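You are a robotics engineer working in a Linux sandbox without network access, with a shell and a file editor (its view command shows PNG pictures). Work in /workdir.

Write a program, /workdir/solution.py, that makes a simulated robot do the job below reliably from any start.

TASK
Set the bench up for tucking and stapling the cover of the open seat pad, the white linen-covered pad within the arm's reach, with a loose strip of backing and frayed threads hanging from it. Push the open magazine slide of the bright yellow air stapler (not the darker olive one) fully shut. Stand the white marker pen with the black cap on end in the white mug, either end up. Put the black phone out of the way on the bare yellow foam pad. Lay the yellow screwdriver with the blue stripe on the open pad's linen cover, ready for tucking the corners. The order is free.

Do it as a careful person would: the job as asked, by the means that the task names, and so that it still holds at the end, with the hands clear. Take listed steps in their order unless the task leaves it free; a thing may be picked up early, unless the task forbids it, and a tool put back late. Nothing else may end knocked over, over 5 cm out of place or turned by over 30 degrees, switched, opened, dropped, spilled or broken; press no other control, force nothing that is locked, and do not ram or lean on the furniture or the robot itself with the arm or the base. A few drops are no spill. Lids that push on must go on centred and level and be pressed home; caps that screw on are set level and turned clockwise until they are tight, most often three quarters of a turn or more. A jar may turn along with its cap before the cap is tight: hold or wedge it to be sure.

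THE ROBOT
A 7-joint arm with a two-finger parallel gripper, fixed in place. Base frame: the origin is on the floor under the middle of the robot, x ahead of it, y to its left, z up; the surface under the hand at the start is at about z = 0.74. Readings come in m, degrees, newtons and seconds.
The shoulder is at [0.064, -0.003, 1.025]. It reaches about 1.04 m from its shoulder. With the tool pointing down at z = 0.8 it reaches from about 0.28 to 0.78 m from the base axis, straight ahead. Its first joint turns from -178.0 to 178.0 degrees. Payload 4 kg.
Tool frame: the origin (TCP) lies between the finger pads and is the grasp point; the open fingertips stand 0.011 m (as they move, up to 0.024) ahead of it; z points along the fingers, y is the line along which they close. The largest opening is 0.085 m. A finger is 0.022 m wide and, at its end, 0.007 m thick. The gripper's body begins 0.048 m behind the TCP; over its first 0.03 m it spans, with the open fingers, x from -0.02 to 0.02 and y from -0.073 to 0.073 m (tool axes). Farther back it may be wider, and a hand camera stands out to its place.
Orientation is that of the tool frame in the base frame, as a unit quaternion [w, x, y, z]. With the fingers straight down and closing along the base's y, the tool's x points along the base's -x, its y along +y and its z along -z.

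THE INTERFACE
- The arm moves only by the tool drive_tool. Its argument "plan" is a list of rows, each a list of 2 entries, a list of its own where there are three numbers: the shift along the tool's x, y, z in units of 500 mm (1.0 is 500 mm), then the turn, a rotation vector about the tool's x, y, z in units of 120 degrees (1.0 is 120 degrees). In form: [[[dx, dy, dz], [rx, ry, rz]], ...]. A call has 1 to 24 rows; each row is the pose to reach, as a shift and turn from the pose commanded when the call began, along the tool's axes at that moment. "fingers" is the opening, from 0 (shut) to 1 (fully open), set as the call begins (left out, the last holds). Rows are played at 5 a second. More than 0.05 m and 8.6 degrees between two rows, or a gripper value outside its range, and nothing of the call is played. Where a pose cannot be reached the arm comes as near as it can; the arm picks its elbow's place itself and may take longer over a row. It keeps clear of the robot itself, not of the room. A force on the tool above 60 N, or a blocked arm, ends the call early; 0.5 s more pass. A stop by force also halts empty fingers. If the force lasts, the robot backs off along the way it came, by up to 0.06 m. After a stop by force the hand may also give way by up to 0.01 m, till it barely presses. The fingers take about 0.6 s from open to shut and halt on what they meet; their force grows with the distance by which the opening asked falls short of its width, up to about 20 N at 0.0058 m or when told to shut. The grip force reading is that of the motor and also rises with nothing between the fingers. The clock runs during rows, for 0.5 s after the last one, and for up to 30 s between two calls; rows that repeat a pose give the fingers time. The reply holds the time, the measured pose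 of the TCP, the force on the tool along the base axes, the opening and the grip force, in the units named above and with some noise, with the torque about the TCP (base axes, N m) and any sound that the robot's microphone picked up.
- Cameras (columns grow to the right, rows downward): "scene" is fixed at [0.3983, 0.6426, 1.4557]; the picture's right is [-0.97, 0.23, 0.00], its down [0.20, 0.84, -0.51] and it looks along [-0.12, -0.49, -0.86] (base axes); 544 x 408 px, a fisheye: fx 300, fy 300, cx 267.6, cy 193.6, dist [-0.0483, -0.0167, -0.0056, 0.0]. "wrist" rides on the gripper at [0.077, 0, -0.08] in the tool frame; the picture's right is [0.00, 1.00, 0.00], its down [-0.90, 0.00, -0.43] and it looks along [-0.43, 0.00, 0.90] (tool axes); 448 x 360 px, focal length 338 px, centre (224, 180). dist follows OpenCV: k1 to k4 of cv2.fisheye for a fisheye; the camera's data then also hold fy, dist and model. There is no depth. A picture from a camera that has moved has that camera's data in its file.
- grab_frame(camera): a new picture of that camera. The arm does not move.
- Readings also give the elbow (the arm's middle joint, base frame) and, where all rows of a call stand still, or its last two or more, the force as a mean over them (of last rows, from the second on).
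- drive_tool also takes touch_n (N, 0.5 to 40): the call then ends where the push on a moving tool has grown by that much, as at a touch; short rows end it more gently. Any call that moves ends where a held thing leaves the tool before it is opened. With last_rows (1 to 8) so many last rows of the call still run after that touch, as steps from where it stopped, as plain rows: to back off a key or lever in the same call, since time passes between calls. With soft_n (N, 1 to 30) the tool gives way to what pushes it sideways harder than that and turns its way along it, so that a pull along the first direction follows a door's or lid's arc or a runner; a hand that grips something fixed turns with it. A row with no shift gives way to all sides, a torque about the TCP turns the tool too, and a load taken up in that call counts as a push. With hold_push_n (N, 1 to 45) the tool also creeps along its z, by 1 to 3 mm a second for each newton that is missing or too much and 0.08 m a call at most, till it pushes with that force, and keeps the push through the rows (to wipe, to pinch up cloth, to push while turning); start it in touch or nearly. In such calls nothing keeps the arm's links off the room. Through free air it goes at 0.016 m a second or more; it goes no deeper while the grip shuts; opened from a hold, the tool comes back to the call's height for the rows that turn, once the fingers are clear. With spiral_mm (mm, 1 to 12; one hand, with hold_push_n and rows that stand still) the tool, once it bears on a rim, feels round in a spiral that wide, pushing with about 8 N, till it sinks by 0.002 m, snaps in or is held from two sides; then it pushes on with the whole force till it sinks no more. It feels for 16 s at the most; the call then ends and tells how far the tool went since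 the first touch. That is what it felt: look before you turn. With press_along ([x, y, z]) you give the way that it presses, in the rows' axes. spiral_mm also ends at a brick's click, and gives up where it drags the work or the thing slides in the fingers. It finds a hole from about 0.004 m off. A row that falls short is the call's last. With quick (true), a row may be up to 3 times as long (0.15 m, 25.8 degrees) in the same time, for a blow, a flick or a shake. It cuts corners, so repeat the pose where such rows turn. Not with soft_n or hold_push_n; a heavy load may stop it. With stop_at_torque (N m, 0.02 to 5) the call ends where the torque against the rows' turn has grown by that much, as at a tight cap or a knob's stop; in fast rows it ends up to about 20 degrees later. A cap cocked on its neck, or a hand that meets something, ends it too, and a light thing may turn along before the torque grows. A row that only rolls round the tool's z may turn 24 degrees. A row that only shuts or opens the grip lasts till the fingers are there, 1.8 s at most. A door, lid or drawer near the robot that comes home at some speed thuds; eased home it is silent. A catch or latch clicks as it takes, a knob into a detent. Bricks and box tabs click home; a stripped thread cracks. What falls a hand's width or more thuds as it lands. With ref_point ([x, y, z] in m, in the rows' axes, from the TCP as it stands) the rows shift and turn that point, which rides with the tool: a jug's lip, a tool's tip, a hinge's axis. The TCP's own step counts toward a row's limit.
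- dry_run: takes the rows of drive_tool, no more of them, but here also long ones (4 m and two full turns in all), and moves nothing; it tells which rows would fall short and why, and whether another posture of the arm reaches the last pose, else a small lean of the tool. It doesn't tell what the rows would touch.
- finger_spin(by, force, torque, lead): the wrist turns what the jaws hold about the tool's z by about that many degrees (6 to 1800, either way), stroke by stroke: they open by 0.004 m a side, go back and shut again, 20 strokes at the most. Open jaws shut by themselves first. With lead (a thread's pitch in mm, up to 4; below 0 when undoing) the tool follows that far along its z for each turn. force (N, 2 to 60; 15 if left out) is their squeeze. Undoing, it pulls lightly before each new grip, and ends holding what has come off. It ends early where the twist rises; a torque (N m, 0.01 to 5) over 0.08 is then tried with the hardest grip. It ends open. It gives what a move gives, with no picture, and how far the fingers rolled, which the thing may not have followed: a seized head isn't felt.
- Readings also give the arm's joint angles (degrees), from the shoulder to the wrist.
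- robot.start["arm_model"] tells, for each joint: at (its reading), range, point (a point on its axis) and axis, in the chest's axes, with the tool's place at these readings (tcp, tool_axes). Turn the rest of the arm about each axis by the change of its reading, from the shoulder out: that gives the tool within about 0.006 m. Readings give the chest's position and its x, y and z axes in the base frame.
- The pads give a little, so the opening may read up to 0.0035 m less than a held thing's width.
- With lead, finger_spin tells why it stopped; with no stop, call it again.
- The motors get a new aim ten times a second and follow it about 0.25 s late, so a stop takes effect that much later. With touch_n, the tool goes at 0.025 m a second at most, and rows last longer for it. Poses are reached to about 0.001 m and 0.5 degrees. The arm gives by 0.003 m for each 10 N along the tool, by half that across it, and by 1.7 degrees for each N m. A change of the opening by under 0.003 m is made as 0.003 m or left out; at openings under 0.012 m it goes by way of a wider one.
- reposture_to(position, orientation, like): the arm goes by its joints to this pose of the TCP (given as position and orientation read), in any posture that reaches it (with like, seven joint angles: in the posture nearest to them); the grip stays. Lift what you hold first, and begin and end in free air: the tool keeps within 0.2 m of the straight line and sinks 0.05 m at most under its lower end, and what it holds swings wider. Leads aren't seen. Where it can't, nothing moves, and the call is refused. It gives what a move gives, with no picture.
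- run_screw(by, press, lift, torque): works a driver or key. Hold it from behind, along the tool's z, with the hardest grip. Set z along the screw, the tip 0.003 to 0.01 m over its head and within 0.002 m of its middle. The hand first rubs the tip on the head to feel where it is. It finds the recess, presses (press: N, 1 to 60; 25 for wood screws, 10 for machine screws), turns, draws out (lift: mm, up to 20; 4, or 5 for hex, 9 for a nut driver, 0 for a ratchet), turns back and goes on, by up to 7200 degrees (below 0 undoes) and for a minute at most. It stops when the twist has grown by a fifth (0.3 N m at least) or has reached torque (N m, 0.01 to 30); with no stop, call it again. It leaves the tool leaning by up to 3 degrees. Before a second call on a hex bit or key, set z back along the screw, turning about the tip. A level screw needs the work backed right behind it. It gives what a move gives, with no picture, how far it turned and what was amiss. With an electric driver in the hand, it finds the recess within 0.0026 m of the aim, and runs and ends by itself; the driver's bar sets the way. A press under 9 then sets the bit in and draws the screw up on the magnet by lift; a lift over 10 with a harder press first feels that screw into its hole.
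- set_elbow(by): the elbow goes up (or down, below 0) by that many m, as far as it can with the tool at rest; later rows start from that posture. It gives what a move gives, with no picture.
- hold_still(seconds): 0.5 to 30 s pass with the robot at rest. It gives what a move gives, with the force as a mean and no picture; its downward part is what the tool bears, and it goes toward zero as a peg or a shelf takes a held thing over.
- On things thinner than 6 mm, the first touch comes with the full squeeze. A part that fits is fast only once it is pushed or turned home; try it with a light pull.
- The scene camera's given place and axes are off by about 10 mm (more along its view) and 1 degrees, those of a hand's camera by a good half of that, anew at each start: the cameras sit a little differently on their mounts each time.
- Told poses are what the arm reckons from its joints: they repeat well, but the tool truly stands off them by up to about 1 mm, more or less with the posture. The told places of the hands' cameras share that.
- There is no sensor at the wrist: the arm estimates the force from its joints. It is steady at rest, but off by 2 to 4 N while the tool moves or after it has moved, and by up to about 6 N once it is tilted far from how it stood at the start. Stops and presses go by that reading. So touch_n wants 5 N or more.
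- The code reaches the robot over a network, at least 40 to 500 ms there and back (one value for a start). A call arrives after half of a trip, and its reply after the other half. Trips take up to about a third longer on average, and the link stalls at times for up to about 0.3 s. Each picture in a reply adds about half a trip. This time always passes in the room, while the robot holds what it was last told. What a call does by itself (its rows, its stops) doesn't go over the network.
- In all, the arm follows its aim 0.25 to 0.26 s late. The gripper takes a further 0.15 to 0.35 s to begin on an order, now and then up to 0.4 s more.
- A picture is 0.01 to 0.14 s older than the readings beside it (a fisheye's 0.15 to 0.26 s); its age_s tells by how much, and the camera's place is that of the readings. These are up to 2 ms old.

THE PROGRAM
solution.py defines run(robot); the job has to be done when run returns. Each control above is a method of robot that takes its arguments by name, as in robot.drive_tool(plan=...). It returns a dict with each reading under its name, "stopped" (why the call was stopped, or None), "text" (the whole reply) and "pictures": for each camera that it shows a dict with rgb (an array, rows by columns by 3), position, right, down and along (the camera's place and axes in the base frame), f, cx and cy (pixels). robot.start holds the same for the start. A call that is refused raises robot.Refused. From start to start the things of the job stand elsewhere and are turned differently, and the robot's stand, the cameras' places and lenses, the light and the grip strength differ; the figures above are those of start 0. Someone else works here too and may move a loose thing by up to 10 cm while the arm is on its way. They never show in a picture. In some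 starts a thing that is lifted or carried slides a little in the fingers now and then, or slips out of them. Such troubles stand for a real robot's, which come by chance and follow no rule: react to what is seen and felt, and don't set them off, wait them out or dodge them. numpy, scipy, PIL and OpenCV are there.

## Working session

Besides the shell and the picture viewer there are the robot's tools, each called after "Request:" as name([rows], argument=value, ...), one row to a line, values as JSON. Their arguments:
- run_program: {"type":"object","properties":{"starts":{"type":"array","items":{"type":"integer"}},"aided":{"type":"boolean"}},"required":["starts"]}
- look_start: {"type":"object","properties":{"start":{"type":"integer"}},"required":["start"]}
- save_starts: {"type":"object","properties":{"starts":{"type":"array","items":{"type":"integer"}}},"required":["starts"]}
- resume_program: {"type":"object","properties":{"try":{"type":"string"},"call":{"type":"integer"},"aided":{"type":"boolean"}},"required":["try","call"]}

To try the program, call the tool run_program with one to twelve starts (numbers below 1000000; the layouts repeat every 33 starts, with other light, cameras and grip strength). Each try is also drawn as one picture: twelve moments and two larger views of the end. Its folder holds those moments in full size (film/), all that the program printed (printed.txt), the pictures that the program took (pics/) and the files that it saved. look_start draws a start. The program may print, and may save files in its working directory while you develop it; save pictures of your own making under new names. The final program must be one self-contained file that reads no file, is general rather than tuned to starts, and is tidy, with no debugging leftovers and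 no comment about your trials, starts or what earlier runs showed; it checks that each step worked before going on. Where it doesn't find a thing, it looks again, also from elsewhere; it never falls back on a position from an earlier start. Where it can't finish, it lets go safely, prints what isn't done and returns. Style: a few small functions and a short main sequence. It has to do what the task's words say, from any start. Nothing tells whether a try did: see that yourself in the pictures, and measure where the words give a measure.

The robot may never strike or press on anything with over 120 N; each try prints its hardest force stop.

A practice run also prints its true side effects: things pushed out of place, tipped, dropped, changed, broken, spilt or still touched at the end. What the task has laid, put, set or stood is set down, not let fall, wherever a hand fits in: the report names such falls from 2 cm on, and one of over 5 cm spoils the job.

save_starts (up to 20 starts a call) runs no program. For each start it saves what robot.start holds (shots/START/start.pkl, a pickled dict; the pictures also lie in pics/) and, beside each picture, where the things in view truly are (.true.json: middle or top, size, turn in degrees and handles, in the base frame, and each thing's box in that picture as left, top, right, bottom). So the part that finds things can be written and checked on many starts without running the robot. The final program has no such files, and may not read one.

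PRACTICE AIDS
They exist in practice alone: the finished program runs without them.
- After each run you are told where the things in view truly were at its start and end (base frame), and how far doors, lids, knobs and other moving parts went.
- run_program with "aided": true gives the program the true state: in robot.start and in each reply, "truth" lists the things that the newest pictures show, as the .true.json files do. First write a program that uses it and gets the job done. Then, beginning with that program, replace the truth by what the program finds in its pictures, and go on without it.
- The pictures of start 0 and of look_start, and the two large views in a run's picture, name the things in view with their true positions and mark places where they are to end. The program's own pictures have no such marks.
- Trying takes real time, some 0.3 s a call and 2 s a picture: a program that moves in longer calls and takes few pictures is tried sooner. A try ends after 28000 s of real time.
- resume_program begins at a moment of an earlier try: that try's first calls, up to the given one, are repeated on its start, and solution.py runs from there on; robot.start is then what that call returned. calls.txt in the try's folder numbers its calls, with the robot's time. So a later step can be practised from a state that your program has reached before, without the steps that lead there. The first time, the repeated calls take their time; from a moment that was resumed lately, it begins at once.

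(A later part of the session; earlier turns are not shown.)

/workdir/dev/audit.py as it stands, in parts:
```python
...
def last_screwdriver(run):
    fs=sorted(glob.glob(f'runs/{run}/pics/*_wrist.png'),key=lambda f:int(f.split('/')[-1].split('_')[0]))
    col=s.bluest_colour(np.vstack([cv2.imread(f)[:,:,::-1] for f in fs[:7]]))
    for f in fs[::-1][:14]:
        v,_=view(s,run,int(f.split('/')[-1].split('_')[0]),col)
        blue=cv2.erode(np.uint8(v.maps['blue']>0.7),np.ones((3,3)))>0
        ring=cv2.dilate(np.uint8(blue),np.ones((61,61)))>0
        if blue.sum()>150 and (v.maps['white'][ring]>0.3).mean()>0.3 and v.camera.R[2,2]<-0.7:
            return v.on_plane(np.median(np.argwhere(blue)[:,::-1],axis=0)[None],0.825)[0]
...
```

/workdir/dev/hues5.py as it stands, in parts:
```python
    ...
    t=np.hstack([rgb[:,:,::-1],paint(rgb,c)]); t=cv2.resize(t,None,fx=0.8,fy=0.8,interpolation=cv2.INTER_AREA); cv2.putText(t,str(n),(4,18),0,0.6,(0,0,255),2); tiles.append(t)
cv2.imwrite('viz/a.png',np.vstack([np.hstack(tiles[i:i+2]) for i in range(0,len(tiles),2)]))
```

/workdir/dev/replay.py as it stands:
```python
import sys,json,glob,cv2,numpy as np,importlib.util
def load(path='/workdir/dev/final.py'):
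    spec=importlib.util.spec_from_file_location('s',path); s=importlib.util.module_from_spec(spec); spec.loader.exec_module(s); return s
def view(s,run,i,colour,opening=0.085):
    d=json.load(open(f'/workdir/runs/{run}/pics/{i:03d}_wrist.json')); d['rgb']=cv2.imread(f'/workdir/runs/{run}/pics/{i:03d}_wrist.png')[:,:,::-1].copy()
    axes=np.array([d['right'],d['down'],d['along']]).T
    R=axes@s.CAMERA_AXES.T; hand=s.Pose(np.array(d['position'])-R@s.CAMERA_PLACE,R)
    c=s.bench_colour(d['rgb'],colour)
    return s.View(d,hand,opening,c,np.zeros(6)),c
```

Request:
run_program(starts=[5196,5094,7011,7005,6996,6997,6998,6999,7000,7001,7002])

```text
start 5196: the program ran to its end; ended at 466 s after 216 calls; force stops 0; side effects: none; picture: runs/048_start5196/film.png
truly, at the start (base frame, m): yellow air stapler magazine slide middle [0.388, -0.368, 0.762], slid to 0.08 (shut 0.0, open 0.11); mobile phone middle [0.529, -0.529, 0.745], turned 73.0 degrees; foam of the bare seat pad top [0.93, -0.45, 0.796], turned -94.0 degrees; marker pen middle [0.371, -0.8, 0.749], turned -85.0 degrees; mug middle [0.536, -0.761, 0.787], turned -22.0 degrees; blue-striped screwdriver middle [0.763, -0.164, 0.755], turned 1.0 degrees; linen cover middle [0.467, 0.199, 0.778], its own corners [[0.14, 0.314, 0.743], [0.328, -0.077, 0.751], [0.748, 0.067, 0.742], [0.617, 0.47, 0.742]], 83% lying open; yellow air stapler hose coupler middle [0.369, -0.29, 0.762], turned -90.0 degrees; yellow air stapler middle [0.494, -0.309, 0.762], turned -90.0 degrees; yellow air stapler trigger middle [0.523, -0.33, 0.762], turned to -0.0 degrees (shut 0.0, open 14.0)
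truly, at the end (base frame, m): yellow air stapler magazine slide middle [0.468, -0.368, 0.762], slid to 0.0 (shut 0.0, open 0.11); mobile phone middle [0.888, -0.378, 0.801], turned 60.0 degrees; foam of the bare seat pad top [0.93, -0.45, 0.796], turned -94.0 degrees; marker pen middle [0.519, -0.752, 0.814], turned -36.0 degrees; mug middle [0.537, -0.761, 0.787], turned -22.0 degrees; blue-striped screwdriver middle [0.493, 0.154, 0.813], turned 40.0 degrees; linen cover middle [0.467, 0.199, 0.778], its own corners [[0.138, 0.315, 0.747], [0.328, -0.077, 0.751], [0.748, 0.067, 0.742], [0.617, 0.47, 0.742]], 83% lying open
truly, parts that move: yellow air stapler magazine slide slides from 0 (shut) to 110 (open) mm: 80 at the start, 0 to 80 on the way, 0 at the end; yellow air stapler trigger turns from 0 (shut) to 14 (open) degrees: -0 at the start, -0 to -0 on the way, -0 at the end; olive air stapler magazine slide slides from 0 (shut) to 110 (open) mm: 0 at the start, 0 to 0 on the way, 0 at the end
Done: shut the stapler's magazine.
Done: lay the screwdriver on the linen pad.
Done: put the phone on the foam pad.
Done: stand the marker in the mug.

start 5094: the program ran to its end; ended at 535 s after 230 calls; force stops 0; side effects: none; picture: runs/048_start5094/film.png
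truly, at the start (base frame, m): yellow air stapler magazine slide middle [0.438, -0.068, 0.762], slid to 0.08 (shut 0.0, open 0.11); mobile phone middle [0.45, -0.212, 0.745], turned 81.0 degrees; foam of the bare seat pad top [0.98, -0.15, 0.796], turned -94.0 degrees; marker pen middle [0.48, -0.45, 0.749], turned -88.0 degrees; mug middle [0.619, -0.329, 0.787], turned 2.0 degrees; blue-striped screwdriver middle [0.788, 0.154, 0.755], turned -16.0 degrees; linen cover middle [0.517, 0.499, 0.778], its own corners [[0.19, 0.614, 0.743], [0.378, 0.223, 0.751], [0.798, 0.367, 0.742], [0.667, 0.769, 0.742]], 83% lying open; yellow air stapler hose coupler middle [0.419, 0.01, 0.762], turned -90.0 degrees; yellow air stapler middle [0.545, -0.009, 0.762], turned -90.0 degrees; yellow air stapler trigger middle [0.573, -0.03, 0.762], turned to -0.0 degrees (shut 0.0, open 14.0)
truly, at the end (base frame, m): yellow air stapler magazine slide middle [0.518, -0.068, 0.762], slid to -0.0 (shut 0.0, open 0.11); mobile phone middle [0.919, -0.099, 0.801], turned -100.0 degrees; foam of the bare seat pad top [0.98, -0.15, 0.796], turned -94.0 degrees; marker pen middle [0.601, -0.326, 0.814], turned -86.0 degrees; mug middle [0.619, -0.329, 0.787], turned 2.0 degrees; blue-striped screwdriver middle [0.523, 0.517, 0.813], turned 20.0 degrees; linen cover middle [0.517, 0.499, 0.778], its own corners [[0.188, 0.615, 0.747], [0.378, 0.223, 0.75], [0.798, 0.367, 0.742], [0.667, 0.769, 0.742]], 83% lying open; loose thread middle [0.667, -0.126, 0.741]
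truly, parts that move: yellow air stapler magazine slide slides from 0 (shut) to 110 (open) mm: 80 at the start, -0 to 80 on the way, -0 at the end; yellow air stapler trigger turns from 0 (shut) to 14 (open) degrees: -0 at the start, -0 to -0 on the way, -0 at the end; olive air stapler magazine slide slides from 0 (shut) to 110 (open) mm: 0 at the start, 0 to 0 on the way, 0 at the end; olive air stapler trigger turns from 0 (shut) to 14 (open) degrees: -0 at the start, -0 to -0 on the way, -0 at the end
Done: shut the stapler's magazine.
Done: lay the screwdriver on the linen pad.
Done: put the phone on the foam pad.
Done: stand the marker in the mug.

start 7011: the program ran to its end; ended at 488 s after 216 calls; force stops 0; side effects: none; picture: runs/048_start7011/film.png
truly, at the start (base frame, m): yellow air stapler magazine slide middle [0.388, -0.368, 0.762], slid to 0.08 (shut 0.0, open 0.11); mobile phone middle [0.529, -0.529, 0.745], turned 73.0 degrees; foam of the bare seat pad top [0.93, -0.45, 0.796], turned -94.0 degrees; marker pen middle [0.371, -0.8, 0.749], turned -85.0 degrees; mug middle [0.536, -0.761, 0.787], turned -22.0 degrees; blue-striped screwdriver middle [0.763, -0.164, 0.755], turned 1.0 degrees; linen cover middle [0.467, 0.199, 0.778], its own corners [[0.14, 0.314, 0.743], [0.328, -0.077, 0.751], [0.748, 0.067, 0.742], [0.617, 0.47, 0.742]], 83% lying open; yellow air stapler hose coupler middle [0.369, -0.29, 0.762], turned -90.0 degrees; yellow air stapler middle [0.494, -0.309, 0.762], turned -90.0 degrees; yellow air stapler trigger middle [0.523, -0.33, 0.762], turned to -0.0 degrees (shut 0.0, open 14.0)
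truly, at the end (base frame, m): yellow air stapler magazine slide middle [0.468, -0.368, 0.762], slid to 0.0001 (shut 0.0, open 0.11); mobile phone middle [0.884, -0.391, 0.801], turned 60.0 degrees; foam of the bare seat pad top [0.93, -0.45, 0.796], turned -94.0 degrees; marker pen middle [0.519, -0.75, 0.814], turned -36.0 degrees; mug middle [0.537, -0.761, 0.787], turned -22.0 degrees; blue-striped screwdriver middle [0.492, 0.145, 0.813], turned 30.0 degrees; linen cover middle [0.467, 0.199, 0.778], its own corners [[0.138, 0.315, 0.747], [0.328, -0.077, 0.75], [0.748, 0.067, 0.742], [0.617, 0.47, 0.742]], 83% lying open
truly, parts that move: yellow air stapler magazine slide slides from 0 (shut) to 110 (open) mm: 80 at the start, 0.1 to 80 on the way, 0.1 at the end; yellow air stapler trigger turns from 0 (shut) to 14 (open) degrees: -0 at the start, -0 to -0 on the way, -0 at the end; olive air stapler magazine slide slides from 0 (shut) to 110 (open) mm: 0 at the start, 0 to 0 on the way, 0 at the end
Done: shut the stapler's magazine.
Done: lay the screwdriver on the linen pad.
Done: put the phone on the foam pad.
Done: stand the marker in the mug.

start 7005: the program ran to its end; ended at 547 s after 227 calls; force stops 0; side effects: none; picture: runs/048_start7005/film.png
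truly, at the start (base frame, m): yellow air stapler magazine slide middle [0.438, -0.068, 0.762], slid to 0.08 (shut 0.0, open 0.11); mobile phone middle [0.497, -0.229, 0.745], turned -91.0 degrees; foam of the bare seat pad top [0.98, -0.15, 0.796], turned -94.0 degrees; marker pen middle [0.442, -0.522, 0.749], turned 8.0 degrees; mug middle [0.567, -0.407, 0.787], turned -169.0 degrees; blue-striped screwdriver middle [0.589, 0.161, 0.755], turned -172.0 degrees; linen cover middle [0.517, 0.499, 0.778], its own corners [[0.19, 0.614, 0.743], [0.378, 0.223, 0.751], [0.798, 0.367, 0.742], [0.667, 0.769, 0.742]], 83% lying open; yellow air stapler hose coupler middle [0.419, 0.01, 0.762], turned -90.0 degrees; yellow air stapler middle [0.545, -0.009, 0.762], turned -90.0 degrees; yellow air stapler trigger middle [0.573, -0.03, 0.762], turned to -0.0 degrees (shut 0.0, open 14.0)
truly, at the end (base frame, m): yellow air stapler magazine slide middle [0.518, -0.068, 0.762], slid to -0.0 (shut 0.0, open 0.11); mobile phone middle [0.912, -0.077, 0.801], turned -100.0 degrees; foam of the bare seat pad top [0.98, -0.15, 0.796], turned -94.0 degrees; marker pen middle [0.583, -0.401, 0.814], turned 15.0 degrees; mug middle [0.567, -0.407, 0.787], turned -169.0 degrees; blue-striped screwdriver middle [0.448, 0.473, 0.813], turned -90.0 degrees; linen cover middle [0.517, 0.499, 0.778], its own corners [[0.188, 0.615, 0.747], [0.378, 0.223, 0.751], [0.798, 0.367, 0.742], [0.667, 0.769, 0.742]], 83% lying open
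truly, parts that move: yellow air stapler magazine slide slides from 0 (shut) to 110 (open) mm: 80 at the start, -0 to 80 on the way, -0 at the end; yellow air stapler trigger turns from 0 (shut) to 14 (open) degrees: -0 at the start, -0 to -0 on the way, -0 at the end; olive air stapler magazine slide slides from 0 (shut) to 110 (open) mm: 0 at the start, 0 to 0 on the way, 0 at the end
Done: shut the stapler's magazine.
Done: lay the screwdriver on the linen pad.
Done: put the phone on the foam pad.
Done: stand the marker in the mug.

start 6996: the program ran to its end; ended at 529 s after 230 calls; force stops 0; side effects: none; picture: runs/048_start6996/film.png
truly, at the start (base frame, m): yellow air stapler magazine slide middle [0.322, 0.297, 0.762], slid to 0.08 (shut 0.0, open 0.11); mobile phone middle [0.55, 0.173, 0.745], turned -149.0 degrees; foam of the bare seat pad top [0.763, 0.623, 0.796], turned -49.0 degrees; marker pen middle [0.662, 0.024, 0.749], turned -40.0 degrees; mug middle [0.779, 0.067, 0.787], turned -166.0 degrees; blue-striped screwdriver middle [0.42, 0.528, 0.755], turned -45.0 degrees; linen cover middle [-0.023, 0.754, 0.778], its own corners [[-0.336, 0.604, 0.743], [0.074, 0.461, 0.751], [0.269, 0.859, 0.742], [-0.108, 1.051, 0.742]], 83% lying open; yellow air stapler hose coupler middle [0.254, 0.339, 0.762], turned -45.0 degrees; yellow air stapler middle [0.356, 0.415, 0.762], turned -45.0 degrees; yellow air stapler trigger middle [0.39, 0.42, 0.762], turned to -0.0 degrees (shut 0.0, open 14.0)
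truly, at the end (base frame, m): yellow air stapler magazine slide middle [0.379, 0.353, 0.762], slid to 0.0001 (shut 0.0, open 0.11); mobile phone middle [0.728, 0.57, 0.802], turned -50.0 degrees; foam of the bare seat pad top [0.763, 0.623, 0.796], turned -49.0 degrees; marker pen middle [0.794, 0.073, 0.814], turned -35.0 degrees; mug middle [0.779, 0.067, 0.787], turned -166.0 degrees; linen cover middle [-0.023, 0.754, 0.778], its own corners [[-0.337, 0.603, 0.747], [0.074, 0.461, 0.75], [0.269, 0.859, 0.742], [-0.108, 1.051, 0.742]], 83% lying open; staple strip middle [1.018, -0.028, 0.745], turned -33.0 degrees
truly, parts that move: yellow air stapler magazine slide slides from 0 (shut) to 110 (open) mm: 80 at the start, 0.1 to 80 on the way, 0.1 at the end; yellow air stapler trigger turns from 0 (shut) to 14 (open) degrees: -0 at the start, -0 to -0 on the way, -0 at the end
Done: shut the stapler's magazine.
Done: lay the screwdriver on the linen pad.
Done: put the phone on the foam pad.
Done: stand the marker in the mug.

start 6997: the program ran to its end; ended at 813 s after 331 calls; force stops 0; side effects: none; picture: runs/048_start6997/film.png
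truly, at the start (base frame, m): yellow air stapler magazine slide middle [0.538, -0.068, 0.762], slid to 0.08 (shut 0.0, open 0.11); mobile phone middle [0.518, -0.27, 0.745], turned 5.0 degrees; foam of the bare seat pad top [1.08, -0.15, 0.796], turned -94.0 degrees; marker pen middle [0.62, -0.478, 0.749], turned 53.0 degrees; mug middle [0.688, -0.336, 0.787], turned -28.0 degrees; blue-striped screwdriver middle [0.675, 0.137, 0.755], turned 167.0 degrees; linen cover middle [0.617, 0.499, 0.778], its own corners [[0.29, 0.614, 0.743], [0.478, 0.223, 0.751], [0.898, 0.367, 0.742], [0.767, 0.77, 0.742]], 83% lying open; yellow air stapler hose coupler middle [0.519, 0.01, 0.762], turned -90.0 degrees; yellow air stapler trigger middle [0.673, -0.03, 0.762], turned to -0.0 degrees (shut 0.0, open 14.0); yellow air stapler middle [0.645, -0.008, 0.762], turned -90.0 degrees
truly, at the end (base frame, m): yellow air stapler magazine slide middle [0.618, -0.068, 0.762], slid to -0.0 (shut 0.0, open 0.11); mobile phone middle [0.978, -0.05, 0.8], turned 90.0 degrees; foam of the bare seat pad top [1.08, -0.15, 0.796], turned -94.0 degrees; marker pen middle [0.672, -0.326, 0.814], turned -169.0 degrees; mug middle [0.688, -0.336, 0.787], turned -28.0 degrees; blue-striped screwdriver middle [0.526, 0.465, 0.811], turned -80.0 degrees; linen cover middle [0.617, 0.499, 0.778], its own corners [[0.288, 0.615, 0.747], [0.478, 0.223, 0.751], [0.898, 0.367, 0.742], [0.767, 0.77, 0.742]], 83% lying open
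truly, parts that move: yellow air stapler magazine slide slides from 0 (shut) to 110 (open) mm: 80 at the start, -0 to 80 on the way, -0 at the end; yellow air stapler trigger turns from 0 (shut) to 14 (open) degrees: -0 at the start, -0 to -0 on the way, -0 at the end; olive air stapler magazine slide slides from 0 (shut) to 110 (open) mm: 0 at the start, 0 to 0 on the way, 0 at the end
While trying to stand the marker in the mug: the thing slipped out of the fingers.
While trying to stand the marker in the mug: the thing slipped out of the fingers.
Done: shut the stapler's magazine.
Done: lay the screwdriver on the linen pad.
Done: put the phone on the foam pad.
Done: stand the marker in the mug.

start 6998: the program ran to its end; ended at 469 s after 225 calls; force stops 0; side effects: none; picture: runs/048_start6998/film.png
truly, at the start (base frame, m): yellow air stapler magazine slide middle [0.438, -0.118, 0.762], slid to 0.08 (shut 0.0, open 0.11); mobile phone middle [0.428, -0.29, 0.745], turned -89.0 degrees; foam of the bare seat pad top [0.98, -0.2, 0.796], turned -94.0 degrees; marker pen middle [0.496, -0.393, 0.749], turned -169.0 degrees; mug middle [0.635, -0.569, 0.787], turned -56.0 degrees; blue-striped screwdriver middle [0.557, 0.111, 0.755], turned 174.0 degrees; linen cover middle [0.517, 0.449, 0.778], its own corners [[0.19, 0.564, 0.743], [0.378, 0.173, 0.751], [0.798, 0.317, 0.742], [0.667, 0.719, 0.742]], 83% lying open; yellow air stapler hose coupler middle [0.419, -0.04, 0.762], turned -90.0 degrees; yellow air stapler trigger middle [0.573, -0.08, 0.762], turned to -0.0 degrees (shut 0.0, open 14.0); yellow air stapler middle [0.544, -0.059, 0.762], turned -90.0 degrees; loose thread middle [0.667, -0.176, 0.741]
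truly, at the end (base frame, m): yellow air stapler magazine slide middle [0.518, -0.118, 0.762], slid to -0.0 (shut 0.0, open 0.11); mobile phone middle [0.915, -0.092, 0.801], turned 80.0 degrees; foam of the bare seat pad top [0.98, -0.2, 0.796], turned -94.0 degrees; marker pen middle [0.624, -0.553, 0.814], turned -76.0 degrees; mug middle [0.635, -0.569, 0.787], turned -56.0 degrees; blue-striped screwdriver middle [0.555, 0.345, 0.811], turned -161.0 degrees; linen cover middle [0.517, 0.449, 0.778], its own corners [[0.188, 0.565, 0.747], [0.378, 0.173, 0.751], [0.798, 0.317, 0.742], [0.667, 0.719, 0.742]], 83% lying open
truly, parts that move: yellow air stapler magazine slide slides from 0 (shut) to 110 (open) mm: 80 at the start, -0 to 80 on the way, -0 at the end; yellow air stapler trigger turns from 0 (shut) to 14 (open) degrees: -0 at the start, -0 to -0 on the way, -0 at the end
Done: shut the stapler's magazine.
Done: lay the screwdriver on the linen pad.
Done: put the phone on the foam pad.
Done: stand the marker in the mug.

start 6999: the program ran to its end; ended at 564 s after 281 calls; force stops 0; side effects: none; picture: runs/048_start6999/film.png
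truly, at the start (base frame, m): yellow air stapler magazine slide middle [0.393, 0.297, 0.762], slid to 0.08 (shut 0.0, open 0.11); mobile phone middle [0.518, 0.19, 0.745], turned -23.0 degrees; foam of the bare seat pad top [0.834, 0.623, 0.796], turned -49.0 degrees; marker pen middle [0.617, 0.076, 0.749], turned -23.0 degrees; mug middle [0.754, 0.201, 0.787], turned 30.0 degrees; blue-striped screwdriver middle [0.491, 0.528, 0.755], turned -45.0 degrees; linen cover middle [0.048, 0.754, 0.778], its own corners [[-0.265, 0.604, 0.743], [0.145, 0.461, 0.751], [0.34, 0.859, 0.742], [-0.037, 1.051, 0.742]], 83% lying open
truly, at the end (base frame, m): yellow air stapler magazine slide middle [0.449, 0.353, 0.762], slid to -0.0 (shut 0.0, open 0.11); mobile phone middle [0.749, 0.606, 0.801], turned -50.0 degrees; foam of the bare seat pad top [0.834, 0.623, 0.796], turned -49.0 degrees; marker pen middle [0.736, 0.192, 0.814], turned 45.0 degrees; mug middle [0.754, 0.201, 0.787], turned 30.0 degrees; blue-striped screwdriver middle [0.007, 0.636, 0.81], turned -30.0 degrees; linen cover middle [0.048, 0.754, 0.778], its own corners [[-0.264, 0.605, 0.741], [0.145, 0.461, 0.751], [0.34, 0.859, 0.742], [-0.037, 1.051, 0.742]], 83% lying open
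truly, parts that move: yellow air stapler magazine slide slides from 0 (shut) to 110 (open) mm: 80 at the start, -0 to 80 on the way, -0 at the end; yellow air stapler trigger turns from 0 (shut) to 14 (open) degrees: -0 at the start, -0 to -0 on the way, -0 at the end
While trying to put the phone on the foam pad: the thing slipped out of the fingers.
Done: shut the stapler's magazine.
Done: lay the screwdriver on the linen pad.
Done: put the phone on the foam pad.
Done: stand the marker in the mug.

start 7000: the program ran to its end; ended at 1324 s after 667 calls; force stops 0; side effects: marker on the floor; picture: runs/048_start7000/film.png
truly, at the start (base frame, m): yellow air stapler magazine slide middle [0.488, -0.068, 0.762], slid to 0.08 (shut 0.0, open 0.11); mobile phone middle [0.544, -0.288, 0.745], turned -141.0 degrees; foam of the bare seat pad top [1.03, -0.15, 0.796], turned -94.0 degrees; marker pen middle [0.541, -0.464, 0.749], turned -81.0 degrees; mug middle [0.662, -0.518, 0.787], turned -104.0 degrees; blue-striped screwdriver middle [0.72, 0.026, 0.755], turned -90.0 degrees; linen cover middle [0.567, 0.499, 0.778], its own corners [[0.24, 0.614, 0.743], [0.428, 0.223, 0.751], [0.848, 0.367, 0.742], [0.717, 0.769, 0.742]], 83% lying open
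truly, at the end (base frame, m): yellow air stapler magazine slide middle [0.568, -0.068, 0.762], slid to -0.0 (shut 0.0, open 0.11); mobile phone middle [0.965, -0.054, 0.801], turned -90.0 degrees; foam of the bare seat pad top [1.03, -0.15, 0.796], turned -94.0 degrees; marker pen middle [0.171, -0.498, 0.009], turned -31.0 degrees; mug middle [0.662, -0.518, 0.787], turned -104.0 degrees; blue-striped screwdriver middle [0.478, 0.463, 0.811], turned -70.0 degrees; linen cover middle [0.567, 0.499, 0.778], its own corners [[0.238, 0.615, 0.747], [0.428, 0.223, 0.751], [0.848, 0.367, 0.742], [0.717, 0.769, 0.742]], 83% lying open; staple strip middle [0.75, -0.79, 0.745], turned -78.0 degrees
truly, parts that move: yellow air stapler magazine slide slides from 0 (shut) to 110 (open) mm: 80 at the start, -0 to 80 on the way, -0 at the end; yellow air stapler trigger turns from 0 (shut) to 14 (open) degrees: -0 at the start, -0 to -0 on the way, -0 at the end; olive air stapler magazine slide slides from 0 (shut) to 110 (open) mm: 0 at the start, 0 to 0 on the way, 0 at the end
While trying to stand the marker in the mug: the marker has moved.
While trying to stand the marker in the mug: the marker was not found.
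While trying to stand the marker in the mug: the marker was not found.
While trying to stand the marker in the mug: the marker was not found.
While trying to stand the marker in the mug: the marker was not found.
While trying to stand the marker in the mug: the marker was not found.
While trying to stand the marker in the mug: the marker was not found.
While trying to stand the marker in the mug: the marker was not found.
While trying to stand the marker in the mug: the marker was not found.
While trying to stand the marker in the mug: the marker was not found.
While trying to stand the marker in the mug: the marker was not found.
While trying to stand the marker in the mug: the marker was not found.
Done: shut the stapler's magazine.
Done: lay the screwdriver on the linen pad.
Done: put the phone on the foam pad.
Not done: stand the marker in the mug (the marker was not found).

start 7001: the program ran to its end; ended at 707 s after 323 calls; force stops 0; side effects: none; picture: runs/048_start7001/film.png
truly, at the start (base frame, m): yellow air stapler magazine slide middle [0.438, 0.082, 0.762], slid to 0.08 (shut 0.0, open 0.11); mobile phone middle [0.457, -0.027, 0.745], turned 89.0 degrees; foam of the bare seat pad top [0.98, 0.0, 0.796], turned -94.0 degrees; marker pen middle [0.394, -0.388, 0.749], turned -78.0 degrees; mug middle [0.551, -0.256, 0.787], turned 94.0 degrees; blue-striped screwdriver middle [0.736, 0.302, 0.755], turned 6.0 degrees; linen cover middle [0.517, 0.649, 0.778], its own corners [[0.19, 0.764, 0.743], [0.378, 0.373, 0.751], [0.798, 0.517, 0.742], [0.667, 0.919, 0.742]], 83% lying open
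truly, at the end (base frame, m): yellow air stapler magazine slide middle [0.518, 0.082, 0.762], slid to -0.0 (shut 0.0, open 0.11); mobile phone middle [0.912, -0.069, 0.801], turned -99.0 degrees; foam of the bare seat pad top [0.98, 0.0, 0.796], turned -94.0 degrees; marker pen middle [0.554, -0.27, 0.814], turned 23.0 degrees; mug middle [0.551, -0.256, 0.787], turned 94.0 degrees; blue-striped screwdriver middle [0.556, 0.572, 0.812], turned 30.0 degrees; linen cover middle [0.517, 0.649, 0.778], its own corners [[0.188, 0.765, 0.747], [0.378, 0.373, 0.751], [0.798, 0.517, 0.742], [0.667, 0.919, 0.742]], 83% lying open
truly, parts that move: yellow air stapler magazine slide slides from 0 (shut) to 110 (open) mm: 80 at the start, -0 to 80 on the way, -0 at the end; yellow air stapler trigger turns from 0 (shut) to 14 (open) degrees: -0 at the start, -0 to -0 on the way, -0 at the end; press ram slides from 0 (shut) to 66 (open) mm: -0 at the start, -0 to -0 on the way, -0 at the end
While trying to put the phone on the foam pad: the thing slipped out of the fingers.
While trying to put the phone on the foam pad: the fingers did not close on the phone.
While trying to stand the marker in the mug: the marker has moved.
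Done: shut the stapler's magazine.
Done: lay the screwdriver on the linen pad.
Done: put the phone on the foam pad.
Done: stand the marker in the mug.

start 7002: the program ran to its end; ended at 465 s after 226 calls; force stops 0; side effects: none; picture: runs/048_start7002/film.png
truly, at the start (base frame, m): yellow air stapler magazine slide middle [0.488, -0.118, 0.762], slid to 0.08 (shut 0.0, open 0.11); mobile phone middle [0.489, -0.276, 0.745], turned -11.0 degrees; foam of the bare seat pad top [1.03, -0.2, 0.796], turned -94.0 degrees; marker pen middle [0.478, -0.544, 0.749], turned 178.0 degrees; mug middle [0.637, -0.582, 0.787], turned -66.0 degrees; blue-striped screwdriver middle [0.904, 0.108, 0.755], turned 0.0 degrees; linen cover middle [0.567, 0.449, 0.778], its own corners [[0.24, 0.564, 0.743], [0.428, 0.173, 0.751], [0.848, 0.317, 0.742], [0.717, 0.719, 0.742]], 83% lying open
truly, at the end (base frame, m): yellow air stapler magazine slide middle [0.568, -0.118, 0.762], slid to -0.0 (shut 0.0, open 0.11); mobile phone middle [0.952, -0.077, 0.8], turned -90.0 degrees; foam of the bare seat pad top [1.03, -0.2, 0.796], turned -94.0 degrees; marker pen middle [0.63, -0.565, 0.814], turned -75.0 degrees; mug middle [0.637, -0.582, 0.787], turned -66.0 degrees; blue-striped screwdriver middle [0.575, 0.464, 0.813], turned 40.0 degrees; linen cover middle [0.567, 0.449, 0.778], its own corners [[0.238, 0.565, 0.747], [0.428, 0.173, 0.751], [0.848, 0.317, 0.742], [0.717, 0.719, 0.742]], 83% lying open
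truly, parts that move: yellow air stapler magazine slide slides from 0 (shut) to 110 (open) mm: 80 at the start, -0 to 80 on the way, -0 at the end; yellow air stapler trigger turns from 0 (shut) to 14 (open) degrees: -0 at the start, -0 to -0 on the way, -0 at the end; olive air stapler magazine slide slides from 0 (shut) to 110 (open) mm: 0 at the start, 0 to 0 on the way, 0 at the end; olive air stapler trigger turns from 0 (shut) to 14 (open) degrees: -0 at the start, -0 to -0 on the way, -0 at the end
Done: shut the stapler's magazine.
Done: lay the screwdriver on the linen pad.
Done: put the phone on the foam pad.
Done: stand the marker in the mug.
```

```bash
cd /workdir; ls runs/048_start7000/pics/*_wrist.png | sed 's/.*pics.//; s/_wrist.png//' | tr '\n' ' '; python3 - <<'E'
import glob,cv2,numpy as np,sys,json
sys.path.insert(0,'dev')
from replay import *
s=load()
run='048_start7000'; ims=[]
fs=sorted(glob.glob(f'runs/{run}/pics/*_wrist.png'))
I=[int(f.split('/')[-1][:3]) for f in fs]
sel=[i for i in I if 170<i<235][:16]
for i in sel:
    im=cv2.imread(f'runs/{run}/pics/{i:03d}_wrist.png'); d=json.load(open(f'runs/{run}/pics/{i:03d}_wrist.json'))
    im=cv2.resize(im,None,fx=0.85,fy=0.85,interpolation=cv2.INTER_AREA)
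    cv2.putText(im,f"{i} {np.round(d['position'],2)}",(3,13),0,0.5,(0,0,255),1); ims.append(im)
while len(ims)%4: ims.append(ims[0]*0)
cv2.imwrite('viz/a.png',np.vstack([np.hstack(ims[i:i+4]) for i in range(0,len(ims),4)]))
E
```

```text
000 004 007 011 014 018 021 026 032 037 042 047 052 058 062 071 083 087 091 096 101 123 126 130 134 140 145 166 169 173 177 182 186 195 199 203 206 209 213 216 219 224 227 231 234 237 240 243 246 250 254 260 264 267 271 274 277 282 285 289 292 295 298 301 304 307 312 317 321 325 328 331 334 339 342 346 349 352 355 358 361 364 369 374 378 382 385 388 391 394 398 404 408 411 414 418 421 426 429 432 435 438 442 445 448 451 455 461 465 468 471 474 477 482 485 489 492 495 498 501 504 507 511 517 521 524 527 530 533 538 541 545 548 551 554 557 560 563 567 575 579 582 585 588 591 596 599 602 605 609 612 615 618 621 625 630 635 638 641 644 647 650 654 659 664 666 670 675 679 681 685 691 695 697 701 706 710 712 717 722 
```

View /workdir/viz/a.png

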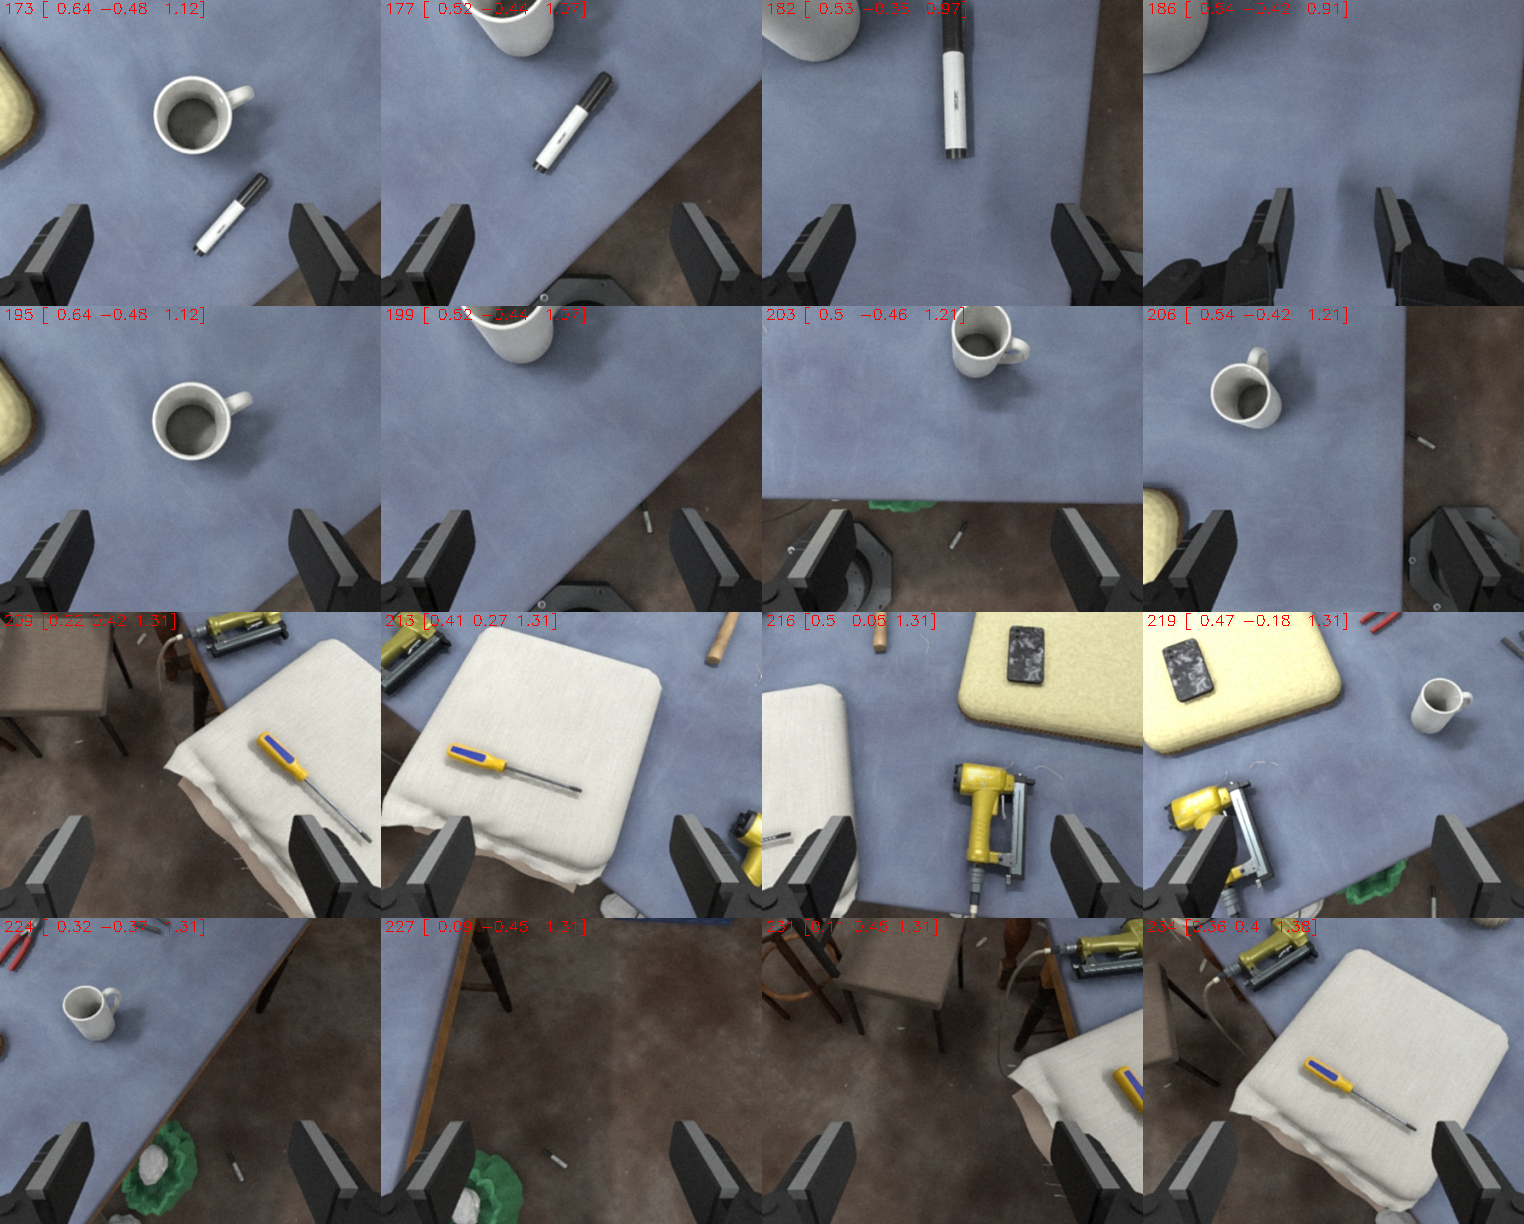

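```bash
cd /workdir; awk '$1>=150 && $1<=170' runs/048_start7000/calls.txt; ls runs/048_start7000/film; cat runs/048_start7000/pics/186_wrist.json; echo; head -c 600 runs/048_start7000/printed.txt; sed -n 1,80p src/20_arm.py | head -5; grep -n "def line" -A22 src/20_arm.py; grep -n "def drive" -A34 src/20_arm.py
```

```text
150 296.1 s drive_tool
151 297.1 s hold_still
152 297.2 s grab_frame
153 300.2 s drive_tool
154 303.7 s drive_tool
155 304.8 s hold_still
156 304.8 s grab_frame
157 308.7 s drive_tool
158 310.0 s drive_tool
159 311.3 s drive_tool
160 312.5 s drive_tool
161 314.7 s drive_tool
162 319.9 s reposture_to
163 320.9 s hold_still
164 321.0 s grab_frame
165 324.8 s reposture_to
166 325.6 s drive_tool
167 326.6 s hold_still
168 326.7 s grab_frame
169 331.0 s reposture_to
170 332.0 s hold_still
00_0s.png
01_62s.png
02_100s.png
03_144s.png
04_205s.png
05_295s.png
06_428s.png
07_615s.png
08_850s.png
09_1002s.png
10_1177s.png
11_1324s.png
{"position": [0.5361, -0.4193, 0.9104], "right": [-0.9889, -0.1485, -0.0005], "down": [-0.148, 0.9858, -0.0793], "along": [0.0123, -0.0782, -0.9969], "f": 337.6, "cx": 224.0, "cy": 180.0, "age_s": 0.043}
While trying to stand the marker in the mug: the marker has moved.
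While trying to stand the marker in the mug: the marker was not found.
While trying to stand the marker in the mug: the marker was not found.
While trying to stand the marker in the mug: the marker was not found.
While trying to stand the marker in the mug: the marker was not found.
While trying to stand the marker in the mug: the marker was not found.
While trying to stand the marker in the mug: the marker was not found.
While trying to stand the marker in the mug: the marker was not found.
While trying to stand the marker in 
# ---------------------------------------------------------------- the arm

def measured_pose(reading):
    w, x, y, z = reading["orientation"]
155:    def line(self, pose, step=0.03, **options):
156-        return self.drive(self.pose.steps_to(pose, step), **options)
157-
158-    def go(self, pose, step=0.03):
159-        if not self.line(pose, step):
160-            raise Trouble("the arm was stopped on its way")
161-
162-    def can_follow(self, poses):
163-        stride = int(np.ceil(len(poses) / 23))
164-        reply = self.call(self.robot.dry_run, plan=self.rows(poses[::-stride][::-1]))
165-        debug("dry", reply["text"][:200])  # DEV
166-        return not reply.get("would fall short")
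167-
168-    def set_opening(self, opening):
169-        self.drive([self.pose] * 5, fingers=float(np.clip(opening / FULL_OPENING, 0, 1)))
170-
171-    def reposture(self, pose, joints, splits=3):
172-        """Goes to a pose by the joints; a way that the robot refuses is tried in halves, then straight."""
173-        x, y, z, w = Rotation.from_matrix(pose.R).as_quat().tolist()
174-        try:
175-            reply = self.call(self.robot.reposture_to, position=pose.p.tolist(), orientation=[w, x, y, z],
176-                              like=np.degrees(joints).tolist())
177-        except Trouble:
148:    def drive(self, poses, **options):
149-        for first in range(0, len(poses), 20):
150-            part = poses[first:first + 20]
151-            if not self.note(self.call(self.robot.drive_tool, plan=self.rows(part), **options), part[-1]):
152-                return False
153-        return True
154-
155-    def line(self, pose, step=0.03, **options):
156-        return self.drive(self.pose.steps_to(pose, step), **options)
157-
158-    def go(self, pose, step=0.03):
159-        if not self.line(pose, step):
160-            raise Trouble("the arm was stopped on its way")
161-
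162-    def can_follow(self, poses):
163-        stride = int(np.ceil(len(poses) / 23))
164-        reply = self.call(self.robot.dry_run, plan=self.rows(poses[::-stride][::-1]))
165-        debug("dry", reply["text"][:200])  # DEV
166-        return not reply.get("would fall short")
167-
168-    def set_opening(self, opening):
169-        self.drive([self.pose] * 5, fingers=float(np.clip(opening / FULL_OPENING, 0, 1)))
170-
171-    def reposture(self, pose, joints, splits=3):
172-        """Goes to a pose by the joints; a way that the robot refuses is tried in halves, then straight."""
173-        x, y, z, w = Rotation.from_matrix(pose.R).as_quat().tolist()
174-        try:
175-            reply = self.call(self.robot.reposture_to, position=pose.p.tolist(), orientation=[w, x, y, z],
176-                              like=np.degrees(joints).tolist())
177-        except Trouble:
178-            debug("REFUSED", splits, pose.p.round(3), np.degrees(joints).round())  # DEV
179-            if np.abs(joints - self.joints).max() < rad(50) and self.can_follow(self.pose.steps_to(pose, 0.03)):
180-                return self.go(pose)
181-            if not splits:
182-                raise
```

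```bash
cd /workdir; awk '$1>=168 && $1<=190' runs/048_start7000/calls.txt; cat > dev/diag.py <<'E'
import numpy as np
def show(tag, r):
    t = [x for x in r.get("truth") or [] if "marker" in x["name"]]
    print(tag, round(r["clock"], 2), np.round(r["position"], 3), np.round(r.get("contact_force", 0), 1), r.get("stopped"),
          [{k: v for k, v in x.items() if k in ("middle", "turned", "turn")} for x in t], "thud" in r["text"])
def run(robot):
    show("start", robot.start)
    for i in range(3):
        robot.hold_still(seconds=0.5)
        show("still", robot.grab_frame(camera="wrist"))
    for i in range(7):
        show("down", robot.drive_tool(plan=[[[0, 0, 0.02], [0, 0, 0]]], fingers=0.038 / 0.085))
        show("pic", robot.grab_frame(camera="wrist"))
    for i in range(4):
        show("still", robot.grab_frame(camera="wrist"))
        robot.hold_still(seconds=0.5)
E
cp dev/diag.py solution.py
```

```text
168 326.7 s grab_frame
169 331.0 s reposture_to
170 332.0 s hold_still
171 332.1 s grab_frame
172 339.5 s reposture_to
173 340.6 s hold_still
174 340.6 s grab_frame
175 345.8 s reposture_to
176 346.9 s hold_still
177 347.0 s grab_frame
178 349.1 s reposture_to
179 350.2 s hold_still
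180 350.2 s grab_frame
181 352.3 s reposture_to
182 353.4 s hold_still
183 353.4 s grab_frame
184 355.6 s reposture_to
185 356.6 s hold_still
186 356.7 s grab_frame
187 356.8 s dry_run
188 359.2 s drive_tool
189 360.2 s hold_still
190 360.3 s grab_frame
```

Request:
resume_program(try="048_start7000", call=152, aided=true)

```text
start 7000: the program crashed; ended at 298 s after 2 calls; force stops 0; side effects: none; picture: runs/049_start7000/film.png
truly, at the start (base frame, m): yellow air stapler magazine slide middle [0.488, -0.068, 0.762], slid to 0.08 (shut 0.0, open 0.11); mobile phone middle [0.544, -0.288, 0.745], turned -141.0 degrees; foam of the bare seat pad top [1.03, -0.15, 0.796], turned -94.0 degrees; marker pen middle [0.541, -0.464, 0.749], turned -81.0 degrees; mug middle [0.662, -0.518, 0.787], turned -104.0 degrees; blue-striped screwdriver middle [0.72, 0.026, 0.755], turned -90.0 degrees; linen cover middle [0.567, 0.499, 0.778], its own corners [[0.24, 0.614, 0.743], [0.428, 0.223, 0.751], [0.848, 0.367, 0.742], [0.717, 0.769, 0.742]], 83% lying open
truly, at the end (base frame, m): yellow air stapler magazine slide middle [0.568, -0.068, 0.762], slid to -0.0 (shut 0.0, open 0.11); mobile phone middle [0.965, -0.054, 0.801], turned -90.0 degrees; foam of the bare seat pad top [1.03, -0.15, 0.796], turned -94.0 degrees; marker pen middle [0.541, -0.464, 0.749], turned -81.0 degrees; mug middle [0.662, -0.518, 0.787], turned -104.0 degrees; linen cover middle [0.567, 0.499, 0.778], its own corners [[0.238, 0.615, 0.747], [0.428, 0.223, 0.751], [0.848, 0.367, 0.742], [0.717, 0.769, 0.742]], 83% lying open; yellow air stapler hose coupler middle [0.469, 0.01, 0.762], turned -90.0 degrees; yellow air stapler middle [0.595, -0.009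, 0.762], turned -90.0 degrees
truly, parts that move: yellow air stapler magazine slide slides from 0 (shut) to 110 (open) mm: 80 at the start, -0 to 80 on the way, -0 at the end; olive air stapler magazine slide slides from 0 (shut) to 110 (open) mm: 0 at the start, 0 to 0 on the way, 0 at the end
start 297.2 [ 0.528 -0.359  0.864] [0.3 1.2 0.1] None [{}] False
Traceback (most recent call last):
  File "solution.py", line 10, in run
    show("still", robot.grab_frame(camera="wrist"))
    ~~~~^^^^^^^^^^^^^^^^^^^^^^^^^^^^^^^^^^^^^^^^^^^
  File "solution.py", line 4, in show
    print(tag, round(r["clock"], 2), np.round(r["position"], 3), np.round(r.get("contact_force", 0), 1), r.get("stopped"),
                     ~^^^^^^^^^
KeyError: 'clock'
```

```bash
cd /workdir; cat > dev/diag.py <<'E'
import numpy as np
def marker(r):
    return [[v for k, v in x.items() if "middle" in k or "turn" in k] for x in r.get("truth") or [] if "marker" in x["name"]]
def step(robot, tag, r):
    print(tag, round(r["clock"], 2), np.round(r["position"], 3), np.round(r["contact_force"], 1), r["stopped"], "thud" in r["text"],
          marker(robot.grab_frame(camera="wrist")))
def run(robot):
    for i in range(3):
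        step(robot, "still", robot.hold_still(seconds=0.5))
    for i in range(7):
        step(robot, "down", robot.drive_tool(plan=[[[0, 0, 0.02], [0, 0, 0]]], fingers=0.038 / 0.085))
    for i in range(4):
        step(robot, "still", robot.hold_still(seconds=0.5))
E
cp dev/diag.py solution.py
```

```text
(no output)
```

Request:
resume_program(try="048_start7000", call=152, aided=true)

```text
start 7000: the program ran to its end; ended at 312 s after 28 calls; force stops 0; side effects: marker on the floor; picture: runs/050_start7000/film.png
truly, at the start (base frame, m): yellow air stapler magazine slide middle [0.488, -0.068, 0.762], slid to 0.08 (shut 0.0, open 0.11); mobile phone middle [0.544, -0.288, 0.745], turned -141.0 degrees; foam of the bare seat pad top [1.03, -0.15, 0.796], turned -94.0 degrees; marker pen middle [0.541, -0.464, 0.749], turned -81.0 degrees; mug middle [0.662, -0.518, 0.787], turned -104.0 degrees; blue-striped screwdriver middle [0.72, 0.026, 0.755], turned -90.0 degrees; linen cover middle [0.567, 0.499, 0.778], its own corners [[0.24, 0.614, 0.743], [0.428, 0.223, 0.751], [0.848, 0.367, 0.742], [0.717, 0.769, 0.742]], 83% lying open
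truly, at the end (base frame, m): yellow air stapler magazine slide middle [0.568, -0.068, 0.762], slid to -0.0 (shut 0.0, open 0.11); mobile phone middle [0.965, -0.054, 0.801], turned -90.0 degrees; foam of the bare seat pad top [1.03, -0.15, 0.796], turned -94.0 degrees; marker pen middle [0.171, -0.498, 0.009], turned -31.0 degrees; mug middle [0.662, -0.518, 0.787], turned -104.0 degrees; linen cover middle [0.567, 0.499, 0.778], its own corners [[0.238, 0.615, 0.747], [0.428, 0.223, 0.751], [0.848, 0.367, 0.742], [0.717, 0.769, 0.742]], 83% lying open; yellow air stapler hose coupler middle [0.469, 0.01, 0.762], turned -90.0 degrees; yellow air stapler middle [0.595, -0.009, 0.762], turned -90.0 degrees
truly, parts that move: yellow air stapler magazine slide slides from 0 (shut) to 110 (open) mm: 80 at the start, -0 to 80 on the way, -0 at the end
still 298.3 [ 0.528 -0.358  0.864] [0.2 1.3 0.2] None False [[]]
still 299.4 [ 0.528 -0.358  0.864] [0.2 1.2 0.2] None False [[]]
still 300.6 [ 0.528 -0.358  0.864] [0.2 1.2 0.2] None False [[]]
down 302.0 [ 0.528 -0.363  0.856] [0.6 0.9 0.1] None False [[]]
down 302.9 [ 0.53  -0.368  0.846] [0.  0.2 1. ] None False [[]]
down 303.7 [ 0.53  -0.374  0.838] [ 0.1 -0.7  1.4] None False [[]]
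down 304.5 [ 0.531 -0.379  0.829] [0.2 0.6 1.4] None False [[]]
down 305.4 [ 0.531 -0.383  0.82 ] [0.2 0.  2.4] None False [[]]
down 306.2 [ 0.532 -0.388  0.812] [-0.5 -0.3  1.5] None True [[]]
down 307.0 [ 0.533 -0.394  0.803] [ 0.5  0.  -1. ] None False [[]]
still 308.2 [ 0.533 -0.393  0.803] [ 0.5  0.  -1.2] None False [[]]
still 309.3 [ 0.533 -0.393  0.803] [ 0.5  0.  -1.2] None False [[]]
still 310.4 [ 0.533 -0.393  0.803] [ 0.4  0.  -1.2] None False [[]]
still 311.6 [ 0.533 -0.393  0.803] [ 0.4  0.  -1.2] None False [[]]
```

```bash
cd /workdir; cp dev/final_v5.py solution.py; python3 - <<'E'
import glob,cv2,numpy as np,json
fs=sorted(glob.glob('runs/050_start7000/pics/*_wrist.png'))[-14:-2]; ims=[]
for f in fs:
    im=cv2.resize(cv2.imread(f),None,fx=0.6,fy=0.6,interpolation=cv2.INTER_AREA); d=json.load(open(f[:-3]+'json'))
    cv2.putText(im,f"{f[-13:-10]} z {d['position'][2]:.3f}",(3,13),0,0.5,(0,0,255),1); ims.append(im)
cv2.imwrite('viz/a.png',np.vstack([np.hstack(ims[i:i+6]) for i in range(0,12,6)]))
E
```

```text
(no output)
```

View /workdir/viz/a.png

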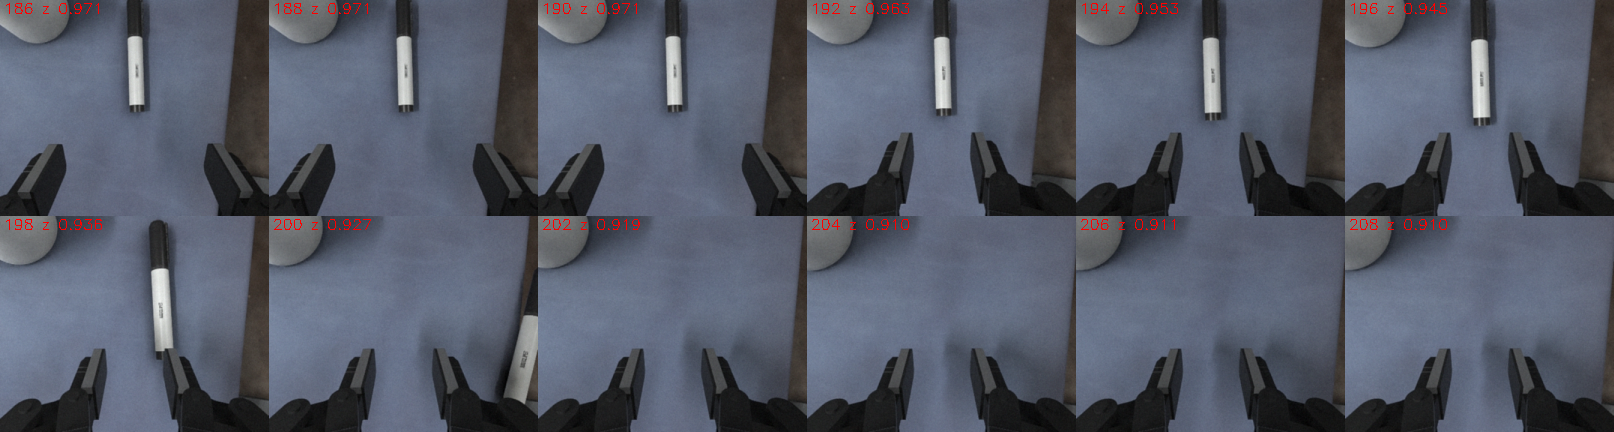

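```bash
cd /workdir; md5sum solution.py dev/final_v5.py; python3 dev/audit.py 048
```

```text
4833d950adddcfd07350797497296ae9  solution.py
4833d950adddcfd07350797497296ae9  dev/final_v5.py
11 runs; stripe farthest from the true pad middle: [('048_start7000', None), ('048_start6998', 0.116), ('048_start6999', 0.114), ('048_start6996', 0.106), ('048_start7001', 0.103), ('048_start7011', 0.088), ('048_start6997', 0.087), ('048_start5196', 0.083)]
```

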